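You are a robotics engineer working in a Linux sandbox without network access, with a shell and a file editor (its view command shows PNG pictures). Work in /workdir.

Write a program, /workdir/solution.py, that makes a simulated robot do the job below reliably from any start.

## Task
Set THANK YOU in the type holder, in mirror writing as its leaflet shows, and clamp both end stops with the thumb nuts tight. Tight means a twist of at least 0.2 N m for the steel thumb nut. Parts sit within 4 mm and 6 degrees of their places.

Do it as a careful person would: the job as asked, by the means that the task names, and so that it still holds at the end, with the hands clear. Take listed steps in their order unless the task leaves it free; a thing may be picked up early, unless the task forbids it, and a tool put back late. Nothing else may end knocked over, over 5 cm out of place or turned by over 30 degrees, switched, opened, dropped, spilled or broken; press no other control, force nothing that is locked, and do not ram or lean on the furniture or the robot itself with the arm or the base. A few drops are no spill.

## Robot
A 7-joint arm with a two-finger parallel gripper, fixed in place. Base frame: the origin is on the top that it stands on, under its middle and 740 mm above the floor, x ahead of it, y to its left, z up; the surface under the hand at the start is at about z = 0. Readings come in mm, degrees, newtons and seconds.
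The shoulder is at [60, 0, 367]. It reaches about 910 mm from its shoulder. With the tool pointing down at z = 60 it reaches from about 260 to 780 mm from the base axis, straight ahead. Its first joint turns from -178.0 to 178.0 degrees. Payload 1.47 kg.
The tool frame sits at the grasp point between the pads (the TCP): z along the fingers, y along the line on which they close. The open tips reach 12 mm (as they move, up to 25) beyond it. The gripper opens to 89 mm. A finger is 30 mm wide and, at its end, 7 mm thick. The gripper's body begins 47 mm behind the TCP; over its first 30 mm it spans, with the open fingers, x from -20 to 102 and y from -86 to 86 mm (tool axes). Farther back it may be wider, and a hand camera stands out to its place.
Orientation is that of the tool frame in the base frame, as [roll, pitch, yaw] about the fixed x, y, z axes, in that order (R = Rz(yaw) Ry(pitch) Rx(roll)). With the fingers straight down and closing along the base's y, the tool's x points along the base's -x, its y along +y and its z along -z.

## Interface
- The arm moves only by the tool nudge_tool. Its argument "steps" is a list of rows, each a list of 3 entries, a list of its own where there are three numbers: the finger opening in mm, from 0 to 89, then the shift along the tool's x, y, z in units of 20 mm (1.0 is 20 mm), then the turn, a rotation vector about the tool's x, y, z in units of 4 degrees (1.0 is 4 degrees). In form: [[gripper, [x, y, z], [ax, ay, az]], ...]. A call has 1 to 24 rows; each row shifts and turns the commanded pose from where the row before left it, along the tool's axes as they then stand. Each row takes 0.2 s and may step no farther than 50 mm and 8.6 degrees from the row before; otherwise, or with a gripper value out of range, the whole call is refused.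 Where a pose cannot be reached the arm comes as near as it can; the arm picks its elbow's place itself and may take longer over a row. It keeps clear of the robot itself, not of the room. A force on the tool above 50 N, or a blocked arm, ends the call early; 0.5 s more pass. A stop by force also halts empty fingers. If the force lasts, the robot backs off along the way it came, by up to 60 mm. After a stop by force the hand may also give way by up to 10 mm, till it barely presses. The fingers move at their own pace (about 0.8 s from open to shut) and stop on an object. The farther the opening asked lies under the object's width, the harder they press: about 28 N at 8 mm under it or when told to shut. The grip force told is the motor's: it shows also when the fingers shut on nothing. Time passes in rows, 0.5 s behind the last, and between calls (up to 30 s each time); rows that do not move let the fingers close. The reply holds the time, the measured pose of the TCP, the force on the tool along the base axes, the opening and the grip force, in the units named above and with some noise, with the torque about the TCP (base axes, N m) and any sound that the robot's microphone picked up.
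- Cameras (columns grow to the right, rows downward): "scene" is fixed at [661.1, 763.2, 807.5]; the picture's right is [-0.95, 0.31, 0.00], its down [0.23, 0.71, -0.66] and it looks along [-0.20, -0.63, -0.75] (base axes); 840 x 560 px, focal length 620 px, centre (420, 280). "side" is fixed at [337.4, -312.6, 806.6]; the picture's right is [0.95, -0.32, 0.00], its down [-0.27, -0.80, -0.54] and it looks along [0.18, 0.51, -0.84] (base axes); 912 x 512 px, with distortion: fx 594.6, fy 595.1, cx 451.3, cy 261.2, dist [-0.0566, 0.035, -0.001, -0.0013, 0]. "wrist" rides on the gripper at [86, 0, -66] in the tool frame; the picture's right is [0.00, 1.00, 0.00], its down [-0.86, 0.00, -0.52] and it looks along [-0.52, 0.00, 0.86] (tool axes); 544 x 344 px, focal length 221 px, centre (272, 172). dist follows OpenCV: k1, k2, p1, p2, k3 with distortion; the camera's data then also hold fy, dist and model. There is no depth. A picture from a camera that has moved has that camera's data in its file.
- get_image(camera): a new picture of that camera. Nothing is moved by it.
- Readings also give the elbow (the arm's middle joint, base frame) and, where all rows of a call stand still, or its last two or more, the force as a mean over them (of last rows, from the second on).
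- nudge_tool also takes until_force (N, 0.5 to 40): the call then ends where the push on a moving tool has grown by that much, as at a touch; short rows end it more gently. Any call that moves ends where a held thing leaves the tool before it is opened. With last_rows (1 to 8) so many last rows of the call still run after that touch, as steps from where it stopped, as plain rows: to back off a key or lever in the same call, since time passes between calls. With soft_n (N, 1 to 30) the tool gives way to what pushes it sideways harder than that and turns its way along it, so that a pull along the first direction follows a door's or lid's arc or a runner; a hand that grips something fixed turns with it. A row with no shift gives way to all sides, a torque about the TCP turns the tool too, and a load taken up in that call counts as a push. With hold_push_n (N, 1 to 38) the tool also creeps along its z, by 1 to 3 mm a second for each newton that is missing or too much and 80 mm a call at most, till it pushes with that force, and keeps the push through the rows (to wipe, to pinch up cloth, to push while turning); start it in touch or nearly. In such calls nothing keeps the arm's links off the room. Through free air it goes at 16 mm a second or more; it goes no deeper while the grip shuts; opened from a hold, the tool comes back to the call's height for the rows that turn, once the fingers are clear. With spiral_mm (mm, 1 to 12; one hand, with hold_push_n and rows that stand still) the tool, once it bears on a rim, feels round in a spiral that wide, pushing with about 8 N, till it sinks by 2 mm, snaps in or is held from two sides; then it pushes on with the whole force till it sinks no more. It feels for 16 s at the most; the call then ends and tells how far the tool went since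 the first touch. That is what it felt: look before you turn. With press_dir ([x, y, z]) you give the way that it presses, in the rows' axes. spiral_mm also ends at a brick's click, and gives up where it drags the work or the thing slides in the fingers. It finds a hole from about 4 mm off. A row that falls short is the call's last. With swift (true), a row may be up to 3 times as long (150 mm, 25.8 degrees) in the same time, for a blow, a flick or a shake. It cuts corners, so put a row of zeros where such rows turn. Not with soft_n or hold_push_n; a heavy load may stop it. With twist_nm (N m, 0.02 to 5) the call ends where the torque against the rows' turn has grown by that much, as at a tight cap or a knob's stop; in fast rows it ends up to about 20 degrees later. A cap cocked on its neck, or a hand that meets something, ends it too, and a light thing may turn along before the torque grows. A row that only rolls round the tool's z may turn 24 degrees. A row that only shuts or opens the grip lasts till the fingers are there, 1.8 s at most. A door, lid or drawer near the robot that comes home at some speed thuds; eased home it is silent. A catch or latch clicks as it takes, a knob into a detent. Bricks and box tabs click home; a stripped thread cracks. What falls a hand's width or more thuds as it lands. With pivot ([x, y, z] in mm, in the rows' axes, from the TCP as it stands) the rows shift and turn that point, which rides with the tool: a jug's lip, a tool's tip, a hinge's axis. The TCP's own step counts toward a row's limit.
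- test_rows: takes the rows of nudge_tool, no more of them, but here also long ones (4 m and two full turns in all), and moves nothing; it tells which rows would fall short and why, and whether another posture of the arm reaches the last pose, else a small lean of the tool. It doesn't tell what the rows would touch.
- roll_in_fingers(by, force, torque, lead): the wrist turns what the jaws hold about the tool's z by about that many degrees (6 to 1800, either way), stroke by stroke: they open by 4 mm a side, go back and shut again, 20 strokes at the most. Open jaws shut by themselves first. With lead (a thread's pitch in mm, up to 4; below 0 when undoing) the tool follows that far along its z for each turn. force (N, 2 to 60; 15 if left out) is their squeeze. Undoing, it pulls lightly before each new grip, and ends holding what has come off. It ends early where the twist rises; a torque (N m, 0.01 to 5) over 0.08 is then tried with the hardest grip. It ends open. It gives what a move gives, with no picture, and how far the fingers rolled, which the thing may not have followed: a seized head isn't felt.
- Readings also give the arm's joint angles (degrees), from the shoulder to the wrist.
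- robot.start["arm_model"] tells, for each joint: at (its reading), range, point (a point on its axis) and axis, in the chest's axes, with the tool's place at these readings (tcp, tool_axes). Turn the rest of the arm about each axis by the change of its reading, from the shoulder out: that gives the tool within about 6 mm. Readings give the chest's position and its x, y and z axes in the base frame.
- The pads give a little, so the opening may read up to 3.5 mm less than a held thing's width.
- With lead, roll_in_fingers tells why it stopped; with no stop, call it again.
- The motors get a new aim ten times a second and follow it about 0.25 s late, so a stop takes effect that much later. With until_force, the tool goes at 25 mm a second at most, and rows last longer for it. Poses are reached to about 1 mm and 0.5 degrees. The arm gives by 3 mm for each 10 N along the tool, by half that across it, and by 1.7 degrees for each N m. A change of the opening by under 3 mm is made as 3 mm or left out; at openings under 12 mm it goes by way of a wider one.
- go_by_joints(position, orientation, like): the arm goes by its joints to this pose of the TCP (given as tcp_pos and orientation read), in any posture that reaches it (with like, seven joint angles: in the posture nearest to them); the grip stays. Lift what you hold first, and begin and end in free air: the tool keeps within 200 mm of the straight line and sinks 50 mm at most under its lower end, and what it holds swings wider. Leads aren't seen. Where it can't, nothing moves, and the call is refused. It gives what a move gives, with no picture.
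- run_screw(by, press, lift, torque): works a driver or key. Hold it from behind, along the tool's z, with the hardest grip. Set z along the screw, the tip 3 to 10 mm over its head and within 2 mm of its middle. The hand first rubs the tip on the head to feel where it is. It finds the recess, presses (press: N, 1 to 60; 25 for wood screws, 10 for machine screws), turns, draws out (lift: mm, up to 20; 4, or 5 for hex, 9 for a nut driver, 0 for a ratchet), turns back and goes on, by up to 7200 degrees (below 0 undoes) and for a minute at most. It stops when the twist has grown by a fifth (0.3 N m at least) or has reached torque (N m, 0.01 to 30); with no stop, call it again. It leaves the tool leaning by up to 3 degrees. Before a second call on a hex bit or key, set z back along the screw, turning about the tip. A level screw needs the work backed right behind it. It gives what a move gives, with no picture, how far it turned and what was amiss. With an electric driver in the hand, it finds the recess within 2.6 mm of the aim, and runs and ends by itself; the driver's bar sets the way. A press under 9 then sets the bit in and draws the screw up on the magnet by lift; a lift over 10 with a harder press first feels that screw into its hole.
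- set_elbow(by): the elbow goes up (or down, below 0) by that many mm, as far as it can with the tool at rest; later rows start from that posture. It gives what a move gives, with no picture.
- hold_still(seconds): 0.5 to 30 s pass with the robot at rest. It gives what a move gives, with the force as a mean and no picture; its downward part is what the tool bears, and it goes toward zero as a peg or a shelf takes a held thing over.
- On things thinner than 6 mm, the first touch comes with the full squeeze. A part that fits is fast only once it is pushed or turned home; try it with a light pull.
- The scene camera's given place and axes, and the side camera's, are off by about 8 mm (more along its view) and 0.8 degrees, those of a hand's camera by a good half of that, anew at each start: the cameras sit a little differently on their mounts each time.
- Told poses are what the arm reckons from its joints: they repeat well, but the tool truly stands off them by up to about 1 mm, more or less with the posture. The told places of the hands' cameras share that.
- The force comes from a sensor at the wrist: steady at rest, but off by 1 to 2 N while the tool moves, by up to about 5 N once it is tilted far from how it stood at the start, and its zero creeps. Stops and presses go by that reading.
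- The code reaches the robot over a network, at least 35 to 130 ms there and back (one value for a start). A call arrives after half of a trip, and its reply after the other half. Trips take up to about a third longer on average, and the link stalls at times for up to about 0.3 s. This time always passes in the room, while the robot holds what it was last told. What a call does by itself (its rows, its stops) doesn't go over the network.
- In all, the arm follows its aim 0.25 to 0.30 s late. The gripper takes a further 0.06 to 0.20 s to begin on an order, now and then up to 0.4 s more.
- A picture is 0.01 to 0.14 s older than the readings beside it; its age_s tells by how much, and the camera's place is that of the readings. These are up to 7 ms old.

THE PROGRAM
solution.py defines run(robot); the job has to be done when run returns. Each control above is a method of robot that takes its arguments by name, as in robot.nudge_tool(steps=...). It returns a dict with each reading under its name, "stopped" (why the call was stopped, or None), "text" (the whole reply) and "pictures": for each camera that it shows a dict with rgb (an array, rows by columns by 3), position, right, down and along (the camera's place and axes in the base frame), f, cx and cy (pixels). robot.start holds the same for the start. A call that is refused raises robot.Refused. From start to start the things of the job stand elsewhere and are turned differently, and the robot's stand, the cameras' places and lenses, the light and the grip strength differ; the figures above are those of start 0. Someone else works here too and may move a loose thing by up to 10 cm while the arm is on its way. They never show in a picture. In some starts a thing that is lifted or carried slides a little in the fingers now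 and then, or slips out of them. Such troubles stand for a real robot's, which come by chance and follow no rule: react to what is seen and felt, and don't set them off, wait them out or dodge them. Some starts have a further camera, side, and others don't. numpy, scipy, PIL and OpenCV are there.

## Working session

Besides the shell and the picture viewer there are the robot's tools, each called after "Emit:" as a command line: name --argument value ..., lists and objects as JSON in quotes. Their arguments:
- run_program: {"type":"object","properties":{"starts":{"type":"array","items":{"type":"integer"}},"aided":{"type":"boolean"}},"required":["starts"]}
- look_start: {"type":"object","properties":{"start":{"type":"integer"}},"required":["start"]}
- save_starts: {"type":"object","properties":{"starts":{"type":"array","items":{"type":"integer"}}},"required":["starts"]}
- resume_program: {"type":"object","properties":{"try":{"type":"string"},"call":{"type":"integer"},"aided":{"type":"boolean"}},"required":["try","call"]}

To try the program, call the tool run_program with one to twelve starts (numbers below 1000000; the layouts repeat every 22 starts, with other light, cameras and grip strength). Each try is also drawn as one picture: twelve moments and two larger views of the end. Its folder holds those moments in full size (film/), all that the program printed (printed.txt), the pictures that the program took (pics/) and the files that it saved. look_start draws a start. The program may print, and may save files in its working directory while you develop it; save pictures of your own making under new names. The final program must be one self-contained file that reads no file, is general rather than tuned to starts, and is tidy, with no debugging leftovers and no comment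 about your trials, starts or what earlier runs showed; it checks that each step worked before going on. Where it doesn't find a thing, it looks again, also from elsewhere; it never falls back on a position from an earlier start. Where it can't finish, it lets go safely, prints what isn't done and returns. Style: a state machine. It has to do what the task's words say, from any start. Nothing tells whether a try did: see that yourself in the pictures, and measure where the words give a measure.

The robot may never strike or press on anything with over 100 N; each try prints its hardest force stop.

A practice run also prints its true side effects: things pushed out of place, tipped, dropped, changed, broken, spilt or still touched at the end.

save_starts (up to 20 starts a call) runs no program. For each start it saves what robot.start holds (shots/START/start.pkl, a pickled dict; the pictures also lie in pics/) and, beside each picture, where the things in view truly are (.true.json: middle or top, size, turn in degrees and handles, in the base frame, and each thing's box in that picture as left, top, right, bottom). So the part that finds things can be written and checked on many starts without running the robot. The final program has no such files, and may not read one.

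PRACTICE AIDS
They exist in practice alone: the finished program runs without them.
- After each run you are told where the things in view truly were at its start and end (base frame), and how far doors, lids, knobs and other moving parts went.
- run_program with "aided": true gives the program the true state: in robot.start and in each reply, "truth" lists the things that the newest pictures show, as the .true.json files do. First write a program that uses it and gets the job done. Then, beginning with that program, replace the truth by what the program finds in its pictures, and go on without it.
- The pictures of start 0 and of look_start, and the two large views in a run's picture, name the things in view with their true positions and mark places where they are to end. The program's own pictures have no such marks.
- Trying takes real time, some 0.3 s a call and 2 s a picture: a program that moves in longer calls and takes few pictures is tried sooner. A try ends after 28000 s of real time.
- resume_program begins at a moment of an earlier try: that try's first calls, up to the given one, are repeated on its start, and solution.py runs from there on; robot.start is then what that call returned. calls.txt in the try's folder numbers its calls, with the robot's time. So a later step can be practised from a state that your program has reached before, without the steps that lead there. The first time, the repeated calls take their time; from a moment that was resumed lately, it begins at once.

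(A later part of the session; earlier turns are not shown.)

Emit:
run_program --starts '[44,45,46,47,48,49,50,51,52,53,54]' --aided true

```text
start 44: the program ran to its end; ended at 754 s after 523 calls; force stops 0; side effects: none; picture: runs/027_start44/film.png
truly, at the start (base frame, mm): type holder middle [488.0, 149.0, 19.0], turned -135.0 degrees; letter t type middle [531.0, 395.0, 12.0], turned -9.0 degrees; letter h type middle [483.0, 33.0, 12.0], turned -2.0 degrees; letter a type middle [734.0, 136.0, 12.0], turned -179.0 degrees; letter n type middle [380.0, -83.0, 12.0], turned -70.0 degrees; letter k type middle [759.0, 396.0, 12.0], turned 148.0 degrees; brass space middle [468.0, -121.0, 10.0], turned -105.0 degrees; letter y type middle [394.0, 149.0, 12.0], turned -142.0 degrees; letter o type middle [246.0, 58.0, 12.0], turned 156.0 degrees; letter u type middle [473.0, 246.0, 12.0], turned 45.0 degrees; black end stop middle [560.0, 92.0, 8.0], turned -41.0 degrees; black end stop middle [539.0, 12.0, 8.0], turned 38.0 degrees; steel thumb nut middle [635.0, 235.0, 7.0], turned 177.0 degrees; steel thumb nut middle [441.0, -9.0, 7.0], turned 17.0 degrees; letter v type middle [276.0, -7.0, 12.0], turned -135.0 degrees; letter e type middle [696.0, 315.0, 12.0], turned -132.0 degrees
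truly, at the end (base frame, mm): type holder middle [488.0, 149.0, 19.0], turned -135.0 degrees; letter t type middle [535.0, 197.0, 32.0], turned 45.0 degrees; letter h type middle [524.0, 185.0, 32.0], turned 45.0 degrees; letter a type middle [512.0, 173.0, 32.0], turned 45.0 degrees; letter n type middle [500.0, 161.0, 32.0], turned 45.0 degrees; letter k type middle [488.0, 149.0, 32.0], turned 45.0 degrees; brass space middle [476.0, 137.0, 30.0], turned -135.0 degrees; letter y type middle [465.0, 126.0, 32.0], turned 45.0 degrees; letter o type middle [453.0, 114.0, 32.0], turned -135.0 degrees; letter u type middle [440.0, 101.0, 32.0], turned 44.0 degrees; black end stop middle [561.0, 222.0, 19.0], turned 45.0 degrees; black end stop middle [415.0, 76.0, 19.0], turned -135.0 degrees; steel thumb nut middle [407.0, 68.0, 33.0], turned 89.0 degrees; steel thumb nut middle [568.0, 230.0, 33.0], turned 171.0 degrees; letter v type middle [276.0, -7.0, 12.0], turned -135.0 degrees; letter e type middle [696.0, 315.0, 12.0], turned -132.0 degrees
THANK YOU is set and both end stops are clamped.
 stopped in row 4: it sank and bears again, or is held from two sides; the commanded pose is now the measured one
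! felt nut [-0.09 0.11 5.60] stopped in row 4: it sank and bears again, or is held from two sides; the commanded pose is now the measured one
END clock 754.00 calls 523 pics 96 cpu 35.81

start 45: the program ran to its end; ended at 538 s after 356 calls; force stops 0; side effects: none; picture: runs/027_start45/film.png
truly, at the start (base frame, mm): type holder middle [198.0, 399.0, 19.0], turned 159.0 degrees; letter t type middle [243.0, 769.0, 12.0], turned 120.0 degrees; letter h type middle [317.0, 259.0, 12.0], turned -16.0 degrees; letter a type middle [282.0, 521.0, 12.0], turned 146.0 degrees; letter n type middle [343.0, 120.0, 12.0], turned 137.0 degrees; letter k type middle [176.0, 513.0, 12.0], turned -74.0 degrees; brass space middle [250.0, 221.0, 10.0], turned 172.0 degrees; letter y type middle [88.0, 519.0, 12.0], turned 141.0 degrees; letter o type middle [235.0, 144.0, 12.0], turned 4.0 degrees; letter u type middle [275.0, 670.0, 12.0], turned -103.0 degrees; black end stop middle [163.0, 730.0, 8.0], turned -119.0 degrees; black end stop middle [165.0, 150.0, 8.0], turned -132.0 degrees; steel thumb nut middle [382.0, 706.0, 7.0], turned 70.0 degrees; steel thumb nut middle [426.0, 110.0, 7.0], turned 57.0 degrees; letter v type middle [200.0, 90.0, 12.0], turned -90.0 degrees
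truly, at the end (base frame, mm): type holder middle [198.0, 399.0, 19.0], turned 159.0 degrees; letter t type middle [134.0, 424.0, 32.0], turned 158.0 degrees; letter h type middle [149.0, 418.0, 32.0], turned 158.0 degrees; letter a type middle [165.0, 412.0, 32.0], turned 158.0 degrees; letter n type middle [181.0, 405.0, 32.0], turned -22.0 degrees; letter k type middle [197.0, 399.0, 32.0], turned 158.0 degrees; brass space middle [212.0, 394.0, 30.0], turned -22.0 degrees; letter y type middle [227.0, 388.0, 32.0], turned 158.0 degrees; letter o type middle [243.0, 382.0, 32.0], turned -22.0 degrees; letter u type middle [259.0, 375.0, 32.0], turned 158.0 degrees; black end stop middle [163.0, 730.0, 8.0], turned -119.0 degrees; black end stop middle [171.0, 142.0, 11.0], turned -136.0 degrees; steel thumb nut middle [382.0, 706.0, 7.0], turned 70.0 degrees; steel thumb nut middle [426.0, 110.0, 7.0], turned 57.0 degrees; letter v type middle [200.0, 90.0, 12.0], turned -90.0 degrees; letter r type middle [270.0, 30.0, 12.0], turned -90.0 degrees
Not done: stop, stop, nut, nut; there is no free spot for the stop.
id in the fingers
! examined space <250.2 499.6 9.5|158.1> [-0.00 -0.00 1.00] 0.26 3
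! 8 the U has slid in the fingers
! examined U <299.9 475.2 11.5|157.0> [-0.00 0.00 1.00] 0.51 3
! 9 the stop lies awkwardly
! GIVE UP there is no free spot for the stop
END clock 537.90 calls 356 pics 100 cpu 50.87

start 46: the program ran to its end; ended at 821 s after 521 calls; force stops 0; side effects: none; picture: runs/027_start46/film.png
truly, at the start (base frame, mm): type holder middle [123.0, 350.0, 19.0], turned -30.0 degrees; letter t type middle [186.0, 510.0, 12.0], turned 154.0 degrees; letter h type middle [174.0, 22.0, 12.0], turned 58.0 degrees; letter a type middle [258.0, 739.0, 12.0], turned 129.0 degrees; letter n type middle [317.0, 188.0, 12.0], turned -163.0 degrees; letter k type middle [155.0, 633.0, 12.0], turned 70.0 degrees; brass space middle [301.0, 102.0, 10.0], turned 109.0 degrees; letter y type middle [415.0, 605.0, 12.0], turned 83.0 degrees; letter o type middle [239.0, 190.0, 12.0], turned -97.0 degrees; letter u type middle [287.0, 383.0, 12.0], turned -172.0 degrees; black end stop middle [390.0, 362.0, 8.0], turned -9.0 degrees; black end stop middle [381.0, 228.0, 8.0], turned -20.0 degrees; steel thumb nut middle [348.0, 452.0, 7.0], turned 51.0 degrees; steel thumb nut middle [381.0, 116.0, 7.0], turned 69.0 degrees; letter e type middle [270.0, 615.0, 12.0], turned -87.0 degrees
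truly, at the end (base frame, mm): type holder middle [123.0, 350.0, 19.0], turned -30.0 degrees; letter t type middle [63.0, 383.0, 32.0], turned 151.0 degrees; letter h type middle [77.0, 375.0, 32.0], turned 150.0 degrees; letter a type middle [93.0, 367.0, 32.0], turned 150.0 degrees; letter n type middle [108.0, 358.0, 32.0], turned 150.0 degrees; letter k type middle [122.0, 349.0, 32.0], turned 150.0 degrees; brass space middle [136.0, 342.0, 30.0], turned -30.0 degrees; letter y type middle [151.0, 333.0, 32.0], turned 150.0 degrees; letter o type middle [166.0, 325.0, 32.0], turned 150.0 degrees; letter u type middle [181.0, 316.0, 32.0], turned 150.0 degrees; black end stop middle [34.0, 400.0, 19.0], turned 151.0 degrees; black end stop middle [212.0, 299.0, 19.0], turned -30.0 degrees; steel thumb nut middle [23.0, 406.0, 33.0], turned -140.0 degrees; steel thumb nut middle [222.0, 293.0, 33.0], turned 91.0 degrees; letter v type middle [200.0, 90.0, 12.0], turned -90.0 degrees; letter r type middle [270.0, 30.0, 12.0], turned -90.0 degrees
THANK YOU is set and both end stops are clamped.
0 1.00] 0.41 3
! felt N [-3.66 -0.37 -0.47] None
! felt K [-0.67 0.96 0.23] None
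! felt space [-1.50 0.37 -0.31] None
! felt Y [0.26 0.53 0.45] None
! 10 the stop slipped out of the fingers
! examined stop <306.4 322.0 7.5|-42.6> [-0.00 -0.00 1.00] 0.28 3
END clock 820.60 calls 521 pics 98 cpu 33.76

start 47: the program ran to its end; ended at 282 s after 204 calls; force stops 0; side effects: none; picture: runs/027_start47/film.png
truly, at the start (base frame, mm): type holder middle [190.0, 350.0, 19.0], turned -90.0 degrees; letter t type middle [91.0, 392.0, 12.0], turned 174.0 degrees; letter h type middle [101.0, 249.0, 12.0], turned -169.0 degrees; letter a type middle [250.0, 566.0, 12.0], turned 126.0 degrees; letter n type middle [298.0, 36.0, 12.0], turned 110.0 degrees; letter k type middle [321.0, 598.0, 12.0], turned 60.0 degrees; brass space middle [411.0, 37.0, 10.0], turned 2.0 degrees; letter y type middle [69.0, 749.0, 12.0], turned 32.0 degrees; letter o type middle [274.0, 128.0, 12.0], turned -160.0 degrees; letter u type middle [274.0, 676.0, 12.0], turned -91.0 degrees; black end stop middle [291.0, 467.0, 8.0], turned -61.0 degrees; black end stop middle [226.0, 95.0, 8.0], turned -79.0 degrees; steel thumb nut middle [392.0, 717.0, 7.0], turned 36.0 degrees; steel thumb nut middle [317.0, 245.0, 7.0], turned -17.0 degrees; letter v type middle [150.0, 90.0, 12.0], turned -90.0 degrees; letter e type middle [220.0, 615.0, 12.0], turned -87.0 degrees
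truly, at the end (base frame, mm): type holder middle [207.0, 349.0, 19.0], turned -87.0 degrees; letter t type middle [203.0, 417.0, 32.0], turned 92.0 degrees; letter h type middle [204.0, 401.0, 32.0], turned 92.0 degrees; letter a type middle [205.0, 384.0, 32.0], turned 92.0 degrees; letter n type middle [206.0, 366.0, 32.0], turned -88.0 degrees; letter k type middle [207.0, 349.0, 32.0], turned 92.0 degrees; brass space middle [409.0, 38.0, 10.0], turned 0.0 degrees; letter y type middle [69.0, 749.0, 12.0], turned 32.0 degrees; letter o type middle [274.0, 128.0, 12.0], turned -160.0 degrees; letter u type middle [274.0, 676.0, 12.0], turned -91.0 degrees; black end stop middle [291.0, 467.0, 8.0], turned -61.0 degrees; black end stop middle [226.0, 95.0, 8.0], turned -79.0 degrees; steel thumb nut middle [392.0, 717.0, 7.0], turned 36.0 degrees; steel thumb nut middle [317.0, 245.0, 7.0], turned -17.0 degrees; stamped proof lid middle [540.0, -20.0, 13.0], turned -96.0 degrees; letter r type middle [220.0, 30.0, 12.0], turned -90.0 degrees
Not done: space, Y, O, U, stop, stop, nut, nut; there is no free spot for the space.
the K has moved
! felt K [-6.72 0.94 -0.10] stopped in row 4: it sank and bears again, or is held from two sides; the commanded pose is now the measured one
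! 5 the space has moved
! 5 the space lies awkwardly
! GIVE UP there is no free spot for the space
END clock 282.40 calls 204 pics 61 cpu 24.91

start 48: the program ran to its end; ended at 791 s after 513 calls; force stops 0; side effects: none; picture: runs/027_start48/film.png
truly, at the start (base frame, mm): type holder middle [240.0, -141.0, 19.0], turned -114.0 degrees; letter t type middle [553.0, -315.0, 12.0], turned 108.0 degrees; letter h type middle [-69.0, -313.0, 12.0], turned 145.0 degrees; letter a type middle [580.0, -454.0, 12.0], turned 75.0 degrees; letter n type middle [-103.0, -439.0, 12.0], turned 71.0 degrees; letter k type middle [471.0, -305.0, 12.0], turned 121.0 degrees; brass space middle [20.0, -309.0, 10.0], turned -138.0 degrees; letter y type middle [557.0, -106.0, 12.0], turned -99.0 degrees; letter o type middle [64.0, -343.0, 12.0], turned -29.0 degrees; letter u type middle [478.0, -257.0, 12.0], turned -90.0 degrees; black end stop middle [295.0, -366.0, 8.0], turned 102.0 degrees; black end stop middle [-166.0, -315.0, 8.0], turned -90.0 degrees; steel thumb nut middle [58.0, -223.0, 7.0], turned -44.0 degrees; steel thumb nut middle [-17.0, -252.0, 7.0], turned 19.0 degrees; letter e type middle [515.0, -270.0, 12.0], turned -177.0 degrees; type leaflet middle [262.0, -528.0, 133.0], turned -179.0 degrees
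truly, at the end (base frame, mm): type holder middle [239.0, -140.0, 19.0], turned -114.0 degrees; letter t type middle [266.0, -77.0, 32.0], turned 66.0 degrees; letter h type middle [260.0, -92.0, 32.0], turned 66.0 degrees; letter a type middle [253.0, -108.0, 32.0], turned 66.0 degrees; letter n type middle [246.0, -124.0, 32.0], turned -114.0 degrees; letter k type middle [240.0, -140.0, 32.0], turned 66.0 degrees; brass space middle [233.0, -154.0, 30.0], turned 66.0 degrees; letter y type middle [227.0, -168.0, 32.0], turned 66.0 degrees; letter o type middle [219.0, -185.0, 32.0], turned 66.0 degrees; letter u type middle [212.0, -201.0, 32.0], turned 66.0 degrees; black end stop middle [280.0, -46.0, 19.0], turned 66.0 degrees; black end stop middle [198.0, -235.0, 19.0], turned -114.0 degrees; steel thumb nut middle [285.0, -35.0, 33.0], turned 164.0 degrees; steel thumb nut middle [193.0, -245.0, 33.0], turned -123.0 degrees; letter v type middle [-10.0, -200.0, 12.0], turned 180.0 degrees; letter e type middle [515.0, -270.0, 12.0], turned -177.0 degrees
THANK YOU is set and both end stops are clamped.
be reached
! examined stop <-165.3 -314.9 7.5|-90.1> [0.00 0.00 1.00] 0.27 3
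! felt stop [-0.24 0.17 0.10] stopped in row 4: it sank and bears again, or is held from two sides; the commanded pose is now the measured one
! felt nut [-0.68 14.03 4.40] None
END clock 791.20 calls 513 pics 100 cpu 31.35

start 49: the program ran to its end; ended at 800 s after 560 calls; force stops 0; side effects: none; picture: runs/027_start49/film.png
truly, at the start (base frame, mm): type holder middle [358.0, 41.0, 19.0], turned -143.0 degrees; letter t type middle [324.0, 213.0, 12.0], turned 165.0 degrees; letter h type middle [188.0, -146.0, 12.0], turned 171.0 degrees; letter a type middle [504.0, 263.0, 12.0], turned -18.0 degrees; letter n type middle [162.0, -290.0, 12.0], turned 33.0 degrees; letter k type middle [354.0, 248.0, 12.0], turned -47.0 degrees; brass space middle [209.0, 116.0, 10.0], turned 27.0 degrees; letter y type middle [191.0, 34.0, 12.0], turned -26.0 degrees; letter o type middle [259.0, -171.0, 12.0], turned 24.0 degrees; letter u type middle [438.0, -58.0, 12.0], turned 139.0 degrees; black end stop middle [462.0, 14.0, 8.0], turned 69.0 degrees; black end stop middle [339.0, -245.0, 8.0], turned -109.0 degrees; steel thumb nut middle [357.0, 348.0, 7.0], turned -169.0 degrees; steel thumb nut middle [188.0, -252.0, 7.0], turned 49.0 degrees; type leaflet middle [620.0, -111.0, 133.0], turned -139.0 degrees; letter e type middle [555.0, 244.0, 12.0], turned -132.0 degrees
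truly, at the end (base frame, mm): type holder middle [365.0, 28.0, 19.0], turned -138.0 degrees; letter t type middle [415.0, 75.0, 32.0], turned 42.0 degrees; letter h type middle [403.0, 64.0, 32.0], turned 42.0 degrees; letter a type middle [390.0, 52.0, 32.0], turned 42.0 degrees; letter n type middle [377.0, 40.0, 32.0], turned 43.0 degrees; letter k type middle [364.0, 28.0, 32.0], turned 43.0 degrees; brass space middle [353.0, 18.0, 30.0], turned 43.0 degrees; letter y type middle [341.0, 7.0, 32.0], turned 43.0 degrees; letter o type middle [328.0, -5.0, 32.0], turned 42.0 degrees; letter u type middle [315.0, -17.0, 32.0], turned 42.0 degrees; black end stop middle [441.0, 98.0, 19.0], turned 42.0 degrees; black end stop middle [289.0, -41.0, 19.0], turned -138.0 degrees; steel thumb nut middle [280.0, -49.0, 33.0], turned 73.0 degrees; steel thumb nut middle [449.0, 106.0, 33.0], turned -99.0 degrees; letter v type middle [134.0, -78.0, 12.0], turned -135.0 degrees; letter r type middle [141.0, -170.0, 12.0], turned -135.0 degrees
THANK YOU is set and both end stops are clamped.
10 the stop is no longer where it was seen
! examined stop <347.0 -159.9 7.5|-108.7> [-0.00 -0.00 1.00] 0.34 3
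! felt stop [-0.28 0.03 -0.19] stopped in row 4: it sank and bears again, or is held from two sides; the commanded pose is now the measured one
END clock 800.10 calls 560 pics 116 cpu 43.84

start 50: the program ran to its end; ended at 245 s after 151 calls; force stops 0; side effects: none; picture: runs/027_start50/film.png
truly, at the start (base frame, mm): type holder middle [88.0, 366.0, 19.0], turned -6.0 degrees; letter t type middle [133.0, 495.0, 12.0], turned 78.0 degrees; letter h type middle [389.0, 132.0, 12.0], turned -27.0 degrees; letter a type middle [195.0, 475.0, 12.0], turned 45.0 degrees; letter n type middle [224.0, 171.0, 12.0], turned 114.0 degrees; letter k type middle [215.0, 724.0, 12.0], turned -132.0 degrees; brass space middle [137.0, 224.0, 10.0], turned 123.0 degrees; letter y type middle [347.0, 494.0, 12.0], turned 65.0 degrees; letter o type middle [298.0, 379.0, 12.0], turned -35.0 degrees; letter u type middle [26.0, 665.0, 12.0], turned 110.0 degrees; black end stop middle [276.0, 589.0, 8.0], turned -103.0 degrees; black end stop middle [334.0, 285.0, 8.0], turned 145.0 degrees; steel thumb nut middle [102.0, 636.0, 7.0], turned -122.0 degrees; steel thumb nut middle [243.0, 225.0, 7.0], turned 112.0 degrees; letter e type middle [220.0, 665.0, 12.0], turned -87.0 degrees
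truly, at the end (base frame, mm): type holder middle [88.0, 366.0, 19.0], turned -6.0 degrees; letter t type middle [20.0, 373.0, 32.0], turned 174.0 degrees; letter h type middle [36.0, 372.0, 32.0], turned 173.0 degrees; letter a type middle [54.0, 370.0, 32.0], turned 174.0 degrees; letter n type middle [72.0, 367.0, 32.0], turned -6.0 degrees; letter k type middle [90.0, 366.0, 32.0], turned 174.0 degrees; brass space middle [60.0, 274.0, 10.0], turned 115.0 degrees; letter y type middle [347.0, 494.0, 12.0], turned 65.0 degrees; letter o type middle [298.0, 379.0, 12.0], turned -35.0 degrees; letter u type middle [26.0, 665.0, 12.0], turned 110.0 degrees; black end stop middle [276.0, 589.0, 8.0], turned -103.0 degrees; black end stop middle [334.0, 285.0, 8.0], turned 145.0 degrees; steel thumb nut middle [102.0, 636.0, 7.0], turned -122.0 degrees; steel thumb nut middle [243.0, 225.0, 7.0], turned 112.0 degrees; letter v type middle [150.0, 140.0, 12.0], turned -90.0 degrees; letter r type middle [220.0, 80.0, 12.0], turned -90.0 degrees
solution.py:541: RuntimeWarning: Mean of empty slice.
  self.ramps = ((self.pixels - self.pixels.mean(0)) / 20).T
  ret = um.true_divide(
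Traceback (most recent call last):
  File "solution.py", line 1724, in run
    try: job.run()
         ~~~~~~~^^
  File "solution.py", line 1273, in run
    state = state()
  File "solution.py", line 1526, in take
    patch = Patch(view, view.mask(apply(held, body(name)), 4), self.room.solids(but=self.thing.pose))
  File "solution.py", line 548, in __init__
    drawn = [entry for entry in (self.draw(*solid) for solid in solids) if entry[0].sum() > 10]
                                ^^^^^^^^^^^^^^^^^^^^^^^^^^^^^^^^^^^^^^^
  File "solution.py", line 548, in <genexpr>
    drawn = [entry for entry in (self.draw(*solid) for solid in solids) if entry[0].sum() > 10]
                                 ~~~~~~~~~^^^^^^^^
  File "solution.py", line 587, in draw
    glyph = cv2.remap(glyph_image(name, round(7 / scale) + 1), places, None, cv2.INTER_LINEAR)[0]
            ~~~~~~~~~^^^^^^^^^^^^^^^^^^^^^^^^^^^^^^^^^^^^^^^^^^^^^^^^^^^^^^^^^^^^^^^^^^^^^^^^^
cv2.error: OpenCV(4.12.0) /io/opencv/modules/imgproc/src/imgwarp.cpp:1703: error: (-215:Assertion failed) !_map1.empty() in function 'remap'

se is now the measured one
! 4 the K lies awkwardly
! examined K <201.1 599.4 11.5|-131.0> [0.00 -0.00 1.00] 0.46 3
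! felt K [-0.23 0.31 0.07] stopped in row 4: it sank and bears again, or is held from two sides; the commanded pose is now the measured one
END clock 244.60 calls 151 pics 44 cpu 18.43

start 51: the program ran to its end; ended at 352 s after 256 calls; force stops 0; side effects: none; picture: runs/027_start51/film.png
truly, at the start (base frame, mm): type holder middle [108.0, 438.0, 19.0], turned -80.0 degrees; letter t type middle [354.0, 493.0, 12.0], turned 135.0 degrees; letter h type middle [376.0, 3.0, 12.0], turned -12.0 degrees; letter a type middle [412.0, 149.0, 12.0], turned -45.0 degrees; letter n type middle [286.0, 4.0, 12.0], turned -168.0 degrees; letter k type middle [454.0, 571.0, 12.0], turned 82.0 degrees; brass space middle [253.0, 234.0, 10.0], turned 121.0 degrees; letter y type middle [272.0, 702.0, 12.0], turned 108.0 degrees; letter o type middle [358.0, 73.0, 12.0], turned 167.0 degrees; letter u type middle [258.0, 315.0, 12.0], turned 35.0 degrees; black end stop middle [371.0, 309.0, 8.0], turned 170.0 degrees; black end stop middle [300.0, 68.0, 8.0], turned 78.0 degrees; steel thumb nut middle [309.0, 389.0, 7.0], turned 111.0 degrees; steel thumb nut middle [404.0, -122.0, 7.0], turned 180.0 degrees
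truly, at the end (base frame, mm): type holder middle [108.0, 438.0, 19.0], turned -80.0 degrees; letter t type middle [96.0, 506.0, 32.0], turned 99.0 degrees; letter h type middle [99.0, 489.0, 32.0], turned 99.0 degrees; letter a type middle [102.0, 472.0, 32.0], turned 99.0 degrees; letter n type middle [105.0, 455.0, 32.0], turned -81.0 degrees; letter k type middle [108.0, 438.0, 32.0], turned 99.0 degrees; brass space middle [111.0, 422.0, 30.0], turned -81.0 degrees; letter y type middle [114.0, 407.0, 32.0], turned 99.0 degrees; letter o type middle [368.0, 48.0, 9.0], turned -127.0 degrees; letter u type middle [258.0, 315.0, 12.0], turned 35.0 degrees; black end stop middle [371.0, 309.0, 8.0], turned 170.0 degrees; black end stop middle [300.0, 68.0, 8.0], turned 78.0 degrees; steel thumb nut middle [309.0, 389.0, 7.0], turned 111.0 degrees; steel thumb nut middle [404.0, -122.0, 7.0], turned 180.0 degrees; letter r type middle [270.0, -70.0, 12.0], turned -90.0 degrees; letter v type middle [200.0, -10.0, 12.0], turned -90.0 degrees
Not done: O, U, stop, stop, nut, nut; there is no free spot for the O.
 3
! 6 the Y lies awkwardly
! examined Y <197.9 599.3 11.5|107.0> [0.00 0.00 1.00] 0.45 3
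! 7 the O slipped out of the fingers
! examined O <366.3 46.6 9.0|70.6> [-1.00 -0.00 -0.00] 0.28 3
! 7 the O lies awkwardly
! GIVE UP there is no free spot for the O
END clock 351.80 calls 256 pics 72 cpu 34.77

start 52: the program ran to its end; ended at 725 s after 480 calls; force stops 0; side effects: none; picture: runs/027_start52/film.png
truly, at the start (base frame, mm): type holder middle [222.0, 350.0, 19.0], turned 85.0 degrees; letter t type middle [269.0, 627.0, 12.0], turned 126.0 degrees; letter h type middle [373.0, 426.0, 12.0], turned 25.0 degrees; letter a type middle [305.0, 495.0, 12.0], turned -49.0 degrees; letter n type middle [187.0, 30.0, 12.0], turned 102.0 degrees; letter k type middle [233.0, 749.0, 12.0], turned 123.0 degrees; brass space middle [361.0, 185.0, 10.0], turned 111.0 degrees; letter y type middle [23.0, 562.0, 12.0], turned -86.0 degrees; letter o type middle [313.0, 240.0, 12.0], turned 63.0 degrees; letter u type middle [421.0, 710.0, 12.0], turned -134.0 degrees; black end stop middle [361.0, 516.0, 8.0], turned -47.0 degrees; black end stop middle [331.0, 316.0, 8.0], turned 30.0 degrees; steel thumb nut middle [293.0, 674.0, 7.0], turned -73.0 degrees; steel thumb nut middle [305.0, 153.0, 7.0], turned 160.0 degrees; type leaflet middle [517.0, 427.0, 133.0], turned -91.0 degrees; stamped proof lid middle [540.0, 30.0, 13.0], turned -96.0 degrees
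truly, at the end (base frame, mm): type holder middle [222.0, 350.0, 19.0], turned 86.0 degrees; letter t type middle [227.0, 417.0, 32.0], turned 85.0 degrees; letter h type middle [225.0, 401.0, 32.0], turned 85.0 degrees; letter a type middle [224.0, 384.0, 32.0], turned 85.0 degrees; letter n type middle [223.0, 366.0, 32.0], turned -95.0 degrees; letter k type middle [222.0, 349.0, 32.0], turned 85.0 degrees; brass space middle [220.0, 334.0, 30.0], turned 85.0 degrees; letter y type middle [219.0, 318.0, 32.0], turned 85.0 degrees; letter o type middle [218.0, 300.0, 32.0], turned 85.0 degrees; letter u type middle [216.0, 281.0, 32.0], turned 85.0 degrees; black end stop middle [214.0, 247.0, 19.0], turned -95.0 degrees; black end stop middle [230.0, 452.0, 19.0], turned 85.0 degrees; steel thumb nut middle [213.0, 235.0, 33.0], turned -148.0 degrees; steel thumb nut middle [231.0, 464.0, 33.0], turned -78.0 degrees; letter v type middle [150.0, 140.0, 12.0], turned -90.0 degrees; letter r type middle [220.0, 80.0, 12.0], turned -90.0 degrees
THANK YOU is set and both end stops are clamped.
 again, or is held from two sides; the commanded pose is now the measured one
! felt stop [-0.37 0.60 -0.10] stopped in row 4: it sank and bears again, or is held from two sides; the commanded pose is now the measured one
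! felt nut [-1.23 1.12 5.60] None
END clock 724.80 calls 480 pics 90 cpu 33.14

start 53: the program ran to its end; ended at 766 s after 500 calls; force stops 0; side effects: none; picture: runs/027_start53/film.png
truly, at the start (base frame, mm): type holder middle [245.0, 318.0, 19.0], turned 85.0 degrees; letter t type middle [144.0, 434.0, 12.0], turned 113.0 degrees; letter h type middle [347.0, -20.0, 12.0], turned -156.0 degrees; letter a type middle [210.0, 490.0, 12.0], turned -136.0 degrees; letter n type middle [313.0, 19.0, 12.0], turned 73.0 degrees; letter k type middle [137.0, 277.0, 12.0], turned 159.0 degrees; brass space middle [354.0, 246.0, 10.0], turned -108.0 degrees; letter y type middle [81.0, 342.0, 12.0], turned 127.0 degrees; letter o type middle [379.0, 305.0, 12.0], turned -20.0 degrees; letter u type middle [395.0, 552.0, 12.0], turned 127.0 degrees; black end stop middle [355.0, 424.0, 8.0], turned -142.0 degrees; black end stop middle [323.0, 157.0, 8.0], turned 90.0 degrees; steel thumb nut middle [127.0, 380.0, 7.0], turned -114.0 degrees; steel thumb nut middle [394.0, 149.0, 7.0], turned 58.0 degrees; letter e type middle [270.0, 565.0, 12.0], turned -87.0 degrees
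truly, at the end (base frame, mm): type holder middle [245.0, 318.0, 19.0], turned 85.0 degrees; letter t type middle [251.0, 386.0, 32.0], turned 85.0 degrees; letter h type middle [249.0, 370.0, 32.0], turned 85.0 degrees; letter a type middle [248.0, 353.0, 32.0], turned 85.0 degrees; letter n type middle [247.0, 336.0, 32.0], turned 85.0 degrees; letter k type middle [245.0, 319.0, 32.0], turned 85.0 degrees; brass space middle [244.0, 303.0, 30.0], turned -95.0 degrees; letter y type middle [242.0, 288.0, 32.0], turned 85.0 degrees; letter o type middle [241.0, 270.0, 32.0], turned 85.0 degrees; letter u type middle [239.0, 252.0, 32.0], turned 85.0 degrees; black end stop middle [253.0, 421.0, 19.0], turned 85.0 degrees; black end stop middle [236.0, 215.0, 19.0], turned -95.0 degrees; steel thumb nut middle [235.0, 204.0, 33.0], turned 142.0 degrees; steel thumb nut middle [254.0, 432.0, 33.0], turned -143.0 degrees; letter e type middle [270.0, 565.0, 12.0], turned -87.0 degrees; letter v type middle [200.0, 40.0, 12.0], turned -90.0 degrees
THANK YOU is set and both end stops are clamped.
ipped out of the fingers
! examined O <318.3 317.5 11.5|-166.9> [-0.00 0.00 -1.00] 0.90 3
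! 7 the O was not found
! 9 the stop slipped out of the fingers
! examined stop <350.6 423.8 7.5|-139.9> [-0.00 0.00 1.00] 0.25 3
! felt stop [-0.40 0.05 -0.96] None
END clock 765.80 calls 500 pics 98 cpu 35.18

start 54: the program ran to its end; ended at 1123 s after 740 calls; force stops 0; side effects: none; picture: runs/027_start54/film.png
truly, at the start (base frame, mm): type holder middle [240.0, 300.0, 19.0], turned -90.0 degrees; letter t type middle [356.0, 245.0, 12.0], turned -111.0 degrees; letter h type middle [324.0, 307.0, 12.0], turned -16.0 degrees; letter a type middle [114.0, 479.0, 12.0], turned -78.0 degrees; letter n type middle [326.0, 154.0, 12.0], turned -155.0 degrees; letter k type middle [413.0, 585.0, 12.0], turned 106.0 degrees; brass space middle [411.0, 194.0, 10.0], turned -10.0 degrees; letter y type middle [166.0, 504.0, 12.0], turned -167.0 degrees; letter o type middle [481.0, 22.0, 12.0], turned -103.0 degrees; letter u type middle [304.0, 522.0, 12.0], turned -168.0 degrees; black end stop middle [312.0, 459.0, 8.0], turned -3.0 degrees; black end stop middle [386.0, 339.0, 8.0], turned 37.0 degrees; steel thumb nut middle [404.0, 435.0, 7.0], turned -129.0 degrees; steel thumb nut middle [401.0, 35.0, 7.0], turned 94.0 degrees; letter e type middle [270.0, 565.0, 12.0], turned -87.0 degrees
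truly, at the end (base frame, mm): type holder middle [240.0, 300.0, 19.0], turned -90.0 degrees; letter t type middle [240.0, 368.0, 32.0], turned 90.0 degrees; letter h type middle [241.0, 352.0, 32.0], turned 90.0 degrees; letter a type middle [241.0, 335.0, 32.0], turned 90.0 degrees; letter n type middle [241.0, 318.0, 32.0], turned -90.0 degrees; letter k type middle [241.0, 301.0, 32.0], turned 90.0 degrees; brass space middle [240.0, 285.0, 30.0], turned 90.0 degrees; letter y type middle [240.0, 269.0, 32.0], turned 90.0 degrees; letter o type middle [241.0, 251.0, 32.0], turned 90.0 degrees; letter u type middle [240.0, 234.0, 32.0], turned 90.0 degrees; black end stop middle [241.0, 197.0, 19.0], turned -90.0 degrees; black end stop middle [240.0, 403.0, 19.0], turned 90.0 degrees; steel thumb nut middle [241.0, 185.0, 33.0], turned -169.0 degrees; steel thumb nut middle [240.0, 415.0, 33.0], turned -87.0 degrees; letter v type middle [200.0, 40.0, 12.0], turned -90.0 degrees; letter e type middle [270.0, 565.0, 12.0], turned -87.0 degrees
THANK YOU is set and both end stops are clamped.
ides; the commanded pose is now the measured one
! felt nut [-0.14 -0.29 5.31] stopped in row 4: it sank and bears again, or is held from two sides; the commanded pose is now the measured one
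! 11 a nut does not come tight
! 12 a nut does not come tight
END clock 1122.50 calls 740 pics 121 cpu 50.41
```

```bash
cd /workdir; for s in 44 45 46 47 48 49 50 51 52 53 54; do echo "== $s"; grep -n "^!" runs/027_start$s/dbg.txt | sed 's/stopped in row 4: it sank.*/SANK/' | cut -c1-100 | tr '\n' ';' | sed 's/! //g'; echo; done
```

```text
== 44
120:3 the N slipped out of the fingers;132:examined N <385.2 -66.9 10.5|-74.8> [0.00 -1.00 0.00] 0.20 3;140:3 the N lies awkwardly;151:examined N <375.8 -225.3 11.5|-134.7> [-0.00 -0.00 1.00] 0.27 3;176:4 the K lies awkwardly;187:examined K <575.9 326.4 11.5|148.4> [-0.00 0.00 1.00] 0.34 3;249:7 the O lies awkwardly;260:examined O <300.1 150.7 11.5|-24.2> [0.00 0.00 1.00] 0.24 3;325:felt stop [-0.47 0.02 -0.19] SANK;362:felt nut [-1.61 0.96 5.79] SANK;396:felt nut [-0.09 0.11 5.60] SANK;
== 45
63:0 the T has moved;67:0 the T has moved;74:0 the T lies awkwardly;84:examined T <196.4 601.9 11.5|145.9> [-0.00 -0.00 1.00] 0.42 3;113:1 the H slipped out of the fingers;124:examined H <173.9 256.5 10.5|-74.5> [-0.00 1.00 -0.00] 0.25 3;132:1 the H lies awkwardly;143:examined H <175.1 276.0 10.5|104.7> [-0.00 -1.00 0.00] 0.23 3;151:1 the H lies awkwardly;163:examined H <5.0 500.7 11.5|-76.1> [-0.00 -0.00 1.00] 0.40 3;197:felt A [-4.00 0.54 0.09] SANK;214:3 the N has slid in the fingers;224:examined N <149.3 301.3 11.5|-22.5> [-0.00 -0.00 1.00] 0.42 3;271:5 the space has slid in the fingers;281:examined space <250.2 499.6 9.5|158.1> [-0.00 -0.00 1.00] 0.26 3;345:8 the U has slid in the fingers;356:examined U <299.9 475.2 11.5|157.0> [-0.00 0.00 1.00] 0.51 3;394:9 the stop lies awkwardly;396:GIVE UP there is no free spot for the stop;
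== 46
81:1 the H lies awkwardly;92:examined H <351.1 24.6 11.5|58.1> [-0.00 0.00 1.00] 0.44 3;108:felt H [-6.95 0.81 -0.22] SANK;122:2 the A lies awkwardly;133:examined A <224.3 550.0 11.5|129.6> [-0.00 -0.00 1.00] 0.37 3;159:3 the N does not sit right in the fingers;163:3 the N is no longer where it was seen;174:examined N <343.4 274.9 11.5|-159.0> [0.00 -0.00 1.00] 0.41 3;189:felt N [-3.66 -0.37 -0.47] None;210:felt K [-0.67 0.96 0.23] None;231:felt space [-1.50 0.37 -0.31] None;251:felt Y [0.26 0.53 0.45] None;334:10 the stop slipped out of the fingers;347:examined stop <306.4 322.0 7.5|-42.6> [-0.00 -0.00 1.00] 0.28 3;
== 47
74:0 the holder stands in the way of the hand;79:0 the T is no longer where it was seen;91:examined T <89.7 389.9 11.5|173.2> [0.00 -0.00 1.00] 0.53 3;117:1 the H lies awkwardly;128:examined H <98.9 299.5 11.5|-172.9> [0.00 0.00 1.00] 0.59 3;133:1 the H has moved;155:2 the A has moved;195:4 the K has moved;210:felt K [-6.72 0.94 -0.10] SANK;220:5 the space has moved;227:5 the space lies awkwardly;229:GIVE UP there is no free spot for the space;
== 48
62:0 the T is no longer where it was seen;74:examined T <510.1 -353.7 11.5|113.4> [-0.00 -0.00 1.00] 0.34 3;89:felt T [-4.79 0.88 -0.83] None;268:felt stop [-0.71 0.04 -0.51] SANK;287:examined stop None 0 inf 0;292:examined stop <611.8 100.0 29.3|-144.4> [0.59 -0.63 0.51] 0.51 3;295:10 the stop cannot be reached;312:examined stop <-165.3 -314.9 7.5|-90.1> [0.00 0.00 1.00] 0.27 3;328:felt stop [-0.24 0.17 0.10] SANK;348:felt nut [-0.68 14.03 4.40] None;
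== 49
71:0 the holder stands in the way of the hand;78:0 the fingers met something beside the T;89:examined T <323.4 213.6 11.5|163.9> [0.00 -0.00 1.00] 0.44 3;115:1 the H lies awkwardly;124:examined H <317.7 -131.2 11.5|-157.3> [-0.00 -0.00 1.00] 0.86 3;126:1 the H was not found;151:examined H <325.4 -148.9 11.5|-159.8> [-0.00 0.00 1.00] 0.48 3;232:5 the space lies awkwardly;243:examined space <299.9 149.8 9.5|25.5> [-0.00 -0.00 1.00] 0.23 3;269:6 the Y lies awkwardly;280:examined Y <300.4 150.8 11.5|-26.1> [0.00 -0.00 1.00] 0.39 3;369:10 the stop is no longer where it was seen;380:examined stop <347.0 -159.9 7.5|-108.7> [-0.00 -0.00 1.00] 0.34 3;396:felt stop [-0.28 0.03 -0.19] SANK;
== 50
71:felt T [-7.28 0.84 0.04] SANK;127:felt N [-6.70 1.13 0.34] SANK;141:4 the K lies awkwardly;152:examined K <201.1 599.4 11.5|-131.0> [0.00 -0.00 1.00] 0.46 3;168:felt K [-0.23 0.31 0.07] SANK;
== 51
122:3 the N lies awkwardly;131:examined N <349.5 -25.2 11.5|10.2> [-0.00 0.00 1.00] 0.51 3;172:5 the space is no longer where it was seen;182:examined space <251.8 233.6 9.5|120.1> [-0.00 -0.00 1.00] 0.34 3;208:6 the Y lies awkwardly;217:examined Y <197.9 599.3 11.5|107.0> [0.00 0.00 1.00] 0.45 3;245:7 the O slipped out of the fingers;256:examined O <366.3 46.6 9.0|70.6> [-1.00 -0.00 -0.00] 0.28 3;264:7 the O lies awkwardly;272:GIVE UP there is no free spot for the O;
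== 52
121:3 the N lies awkwardly;132:examined N <350.1 25.1 11.5|-48.3> [0.00 -0.00 1.00] 0.41 3;158:4 the K lies awkwardly;169:examined K <199.6 600.6 11.5|123.6> [-0.00 0.00 1.00] 0.45 3;249:8 the U lies awkwardly;259:examined U <275.5 575.6 11.5|-135.1> [-0.00 0.00 1.00] 0.39 3;306:felt stop [-0.65 0.03 -0.06] SANK;327:felt stop [-0.37 0.60 -0.10] SANK;347:felt nut [-1.23 1.12 5.60] None;
== 53
129:4 the K is no longer where it was seen;141:examined K <61.6 274.9 11.5|151.8> [0.00 -0.00 1.00] 0.28 3;149:4 the K lies awkwardly;159:examined K <-0.5 324.9 11.5|151.0> [0.00 -0.00 1.00] 0.30 3;224:7 the O slipped out of the fingers;235:examined O <318.3 317.5 11.5|-166.9> [-0.00 0.00 -1.00] 0.90 3;237:7 the O was not found;302:9 the stop slipped out of the fingers;315:examined stop <350.6 423.8 7.5|-139.9> [-0.00 0.00 1.00] 0.25 3;347:felt stop [-0.40 0.05 -0.96] None;
== 54
140:4 the K slipped out of the fingers;152:examined K <419.3 559.9 9.0|148.6> [-1.00 0.00 -0.00] 0.22 3;160:4 the K lies awkwardly;170:examined K <195.6 575.6 11.5|175.9> [-0.00 -0.00 1.00] 0.30 3;217:6 the Y slipped out of the fingers;229:examined Y <144.3 553.6 8.5|-107.3> [-1.00 -0.00 0.00] 0.19 3;237:6 the Y lies awkwardly;249:examined Y <173.9 550.4 11.5|20.4> [0.00 0.00 1.00] 0.29 3;275:7 the O lies awkwardly;285:examined O <451.1 -50.1 11.5|77.7> [0.00 -0.00 1.00] 0.29 3;296:7 the O slipped out of the fingers;307:examined O <441.1 -9.6 9.0|83.1> [1.00 -0.00 -0.00] 0.17 3;315:7 the O lies awkwardly;325:examined O <622.9 -250.1 11.5|173.4> [0.00 -0.00 1.00] 0.26 3;336:7 the O has slid in the fingers;347:examined O <349.8 250.4 11.5|89.3> [-0.00 0.00 1.00] 0.32 3;412:felt stop [-0.69 1.07 -0.27] SANK;433:felt stop [-0.13 -0.09 -0.18] SANK;454:felt nut [-0.14 -0.29 5.31] SANK;471:11 a nut does not come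 tight;518:12 a nut does not come tight;
```

```bash
cd /workdir; grep -v "^  pic\|^    read" runs/027_start47/dbg.txt | sed -n '1,200p' | cut -c1-130 | grep -n "calib\|things\|measured\|gripped\|holder\|!\|pull" | head -70
```

```text
3:  holder <188.5 349.5 0.0|88.1> 0.75 5
4:calibrate None <432.0 -192.7 330.1|62.5>
5:  calibrated [3.42 2.32 4.42 0.59 -0.73 1.20] <189.4 350.3 0.0|88.7> 0.16 4
6:  leaflet <403.0 330.6 0.0|-2.5> things 15
28:  things stop[289, 468] K[321, 599] U[273, 677] A[247, 567] E[218, 617] T[88, 394] H[99, 251] stop[227, 97] O[276, 130] R[221, 32]
31:  pull <189.4 350.3 40.6|88.7> <205.4 349.9 40.6|93.7>
32:  pulled 33.50 <207.0 349.3 38.9|93.6> [-9.90 -2.60 -0.10]
33:  holder anew True <204.8 349.1 0.0|92.0>
34:! 0 the holder stands in the way of the hand
37:  measured 0.80 <0.7 0.2 0.0|4.3> True 37.00 0
38:! 0 the T is no longer where it was seen
45:! examined T <89.7 389.9 11.5|173.2> [0.00 -0.00 1.00] 0.53 3
48:  measured 0.32 <-1.4 -1.7 0.0|-0.7> True 37.00 0
50:  gripped -0.10 0.34 [-0.22 -1.00 0.00]
53:  holder <-0.7 0.4 0.0|0.1>
62:  measured 0.35 <0.2 2.8 0.0|0.3> False 32.00 0.00
64:  gripped -0.40 0.33 [-0.15 -1.12 0.00]
65:! 1 the H lies awkwardly
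73:! examined H <98.9 299.5 11.5|-172.9> [0.00 0.00 1.00] 0.59 3
76:  measured 0.31 <-3.4 -1.2 0.0|1.3> True 37.00 0
77:! 1 the H has moved
79:  measured 0.30 <0.2 0.0 0.0|-0.2> True 37.00 0
81:  gripped -0.10 0.36 [0.21 -0.96 0.00]
84:  holder <-0.0 -0.5 0.0|0.1>
93:  measured 0.31 <-3.8 -0.5 0.0|-0.1> True 37.00 0
94:! 2 the A has moved
96:  measured 0.32 <0.3 0.3 0.0|-0.0> True 37.00 0
98:  gripped -0.10 0.35 [-0.77 -0.97 0.00]
101:  holder <0.0 0.3 0.0|-0.2>
110:  measured 0.36 <2.9 0.2 0.0|0.3> True 37.00 0
112:  gripped -0.10 0.36 [-0.57 -0.84 0.00]
115:  holder <0.0 -0.9 0.0|0.2>
124:  measured 0.36 <-3.0 2.0 0.0|0.6> True 37.00 0
125:! 4 the K has moved
127:  measured 0.36 <0.3 -0.1 0.0|-0.7> True 37.00 0
129:  gripped -0.10 0.36 [0.53 -1.09 0.00]
132:  holder <0.0 -0.8 0.0|-0.1>
137:! felt K [-6.72 0.94 -0.10] stopped in row 4: it sank and bears again, or is held from two sides; the commanded pose is now the me
144:  measured 0.20 <-2.5 -2.5 0.0|-0.3> False 30.00 0.00
145:! 5 the space has moved
147:  measured 0.16 <-0.3 -0.4 0.0|0.2> False 30.00 0.00
149:  gripped 0.00 0.37 [-0.25 0.00 0.00]
150:! 5 the space lies awkwardly
152:! GIVE UP there is no free spot for the space
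```

```bash
cd /workdir; grep -h "calibrated" runs/027*/dbg.txt; tail -12 runs/027_start45/dbg.txt | cut -c1-130;  tail -22 runs/027_start51/dbg.txt | cut -c1-130; tail -32 runs/027_start50/dbg.txt | head -12| cut -c1-130
```

```text
  calibrated [-0.34 -1.53 7.45 -0.17 -0.05 -0.00] <488.5 148.9 0.0|44.9> 0.20 4
  calibrated [-2.27 3.42 4.73 0.12 0.19 0.61] <198.3 398.5 0.0|158.1> 0.17 4
  calibrated [0.93 -1.73 -3.90 -0.22 -0.18 -0.00] <122.8 349.6 0.0|150.3> 0.15 4
  calibrated [3.42 2.32 4.42 0.59 -0.73 1.20] <189.4 350.3 0.0|88.7> 0.16 4
  calibrated [2.60 -1.57 -1.99 -0.33 0.25 -0.19] <239.9 -140.9 0.0|66.1> 0.16 4
  calibrated [3.21 2.25 -0.34 0.24 -0.37 0.17] <357.0 40.9 0.0|37.3> 0.15 4
  calibrated [-5.99 3.62 -0.65 0.44 0.21 0.18] <88.3 366.3 0.0|173.4> 0.19 4
  calibrated [-0.50 4.44 9.67 -0.01 -0.47 0.48] <107.9 437.4 0.0|99.1> 0.12 4
  calibrated [-3.38 -1.39 8.03 0.21 -0.06 0.02] <222.0 350.1 0.0|85.5> 0.15 4
  calibrated [-1.29 0.10 -1.55 0.42 -0.34 -0.16] <244.4 318.8 0.0|85.4> 0.12 4
  calibrated [3.65 0.16 -4.70 0.43 0.11 0.32] <240.0 300.3 0.0|90.0> 0.17 4
choose U <199.5 365.9 135.1|93.1>
approach stop <199.5 365.9 135.1|93.1>
  pic 98 call 350
  measured 0.22 <2.1 0.3 0.0|-0.3> False 49.74 -15.00
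take stop <184.7 163.4 78.1|32.2>
  pic 99 call 354
  gripped 12.64 0.48 [-0.74 0.27 -0.00]
! 9 the stop lies awkwardly
set_down stop <172.5 154.5 74.9|31.7>
! GIVE UP there is no free spot for the stop
  stopped nudge_tool stopped in row 1: the held thing left the tool; the commanded  [172.8, 154.9, 73.7] [-0.3, 0.1, 0.4]
END clock 537.90 calls 356 pics 100 cpu 50.87
  pic 70 call 230
  measured 0.24 <0.0 0.5 -2.7|0.0> False 37.00 65.00
take O <340.4 66.5 79.8|143.0>
  pic 71 call 234
  gripped -2.20 0.26 [-1.41 -0.75 0.00]
! 7 the O lies awkwardly
set_down O <358.9 51.6 78.8|143.3>
  REFUSED go_by_joints it found no way there; nothing moved
  REFUSED go_by_joints it found no way there; nothing moved
  REFUSED go_by_joints it found no way there; nothing moved
  REFUSED go_by_joints it found no way there; nothing moved
  REFUSED go_by_joints it found no way there; nothing moved
  REFUSED go_by_joints it found no way there; nothing moved
! GIVE UP there is no free spot for the O
  REFUSED go_by_joints it found no way there; nothing moved
  REFUSED go_by_joints it found no way there; nothing moved
  REFUSED go_by_joints it found no way there; nothing moved
  REFUSED go_by_joints it found no way there; nothing moved
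  REFUSED go_by_joints it found no way there; nothing moved
  REFUSED go_by_joints it found no way there; nothing moved
  stopped nudge_tool stopped in row 16: the force on the tool changed by as much as [358.3, 54.5, 33.2] [-0.2, 0.6, 0.3]
END clock 351.80 calls 256 pics 72 cpu 34.77
  down [-0.34 0.38 0.07] [0.20 -0.10 -0.40]
  slid [-0.05 0.63 0.67] [0.20 0.00 -0.90]
check K <96.3 364.5 105.5|-6.5>
  pic 41 call 144
  likeness K [0.96]
choose K <96.3 364.5 105.5|-6.5>
approach space <96.3 364.5 105.5|-6.5>
  pic 42 call 147
  measured 0.27 <0.6 0.7 0.0|-0.2> False 30.00 -15.00
take space <153.9 234.4 79.2|32.3>
  pic 43 call 151
Traceback (most recent call last):
```

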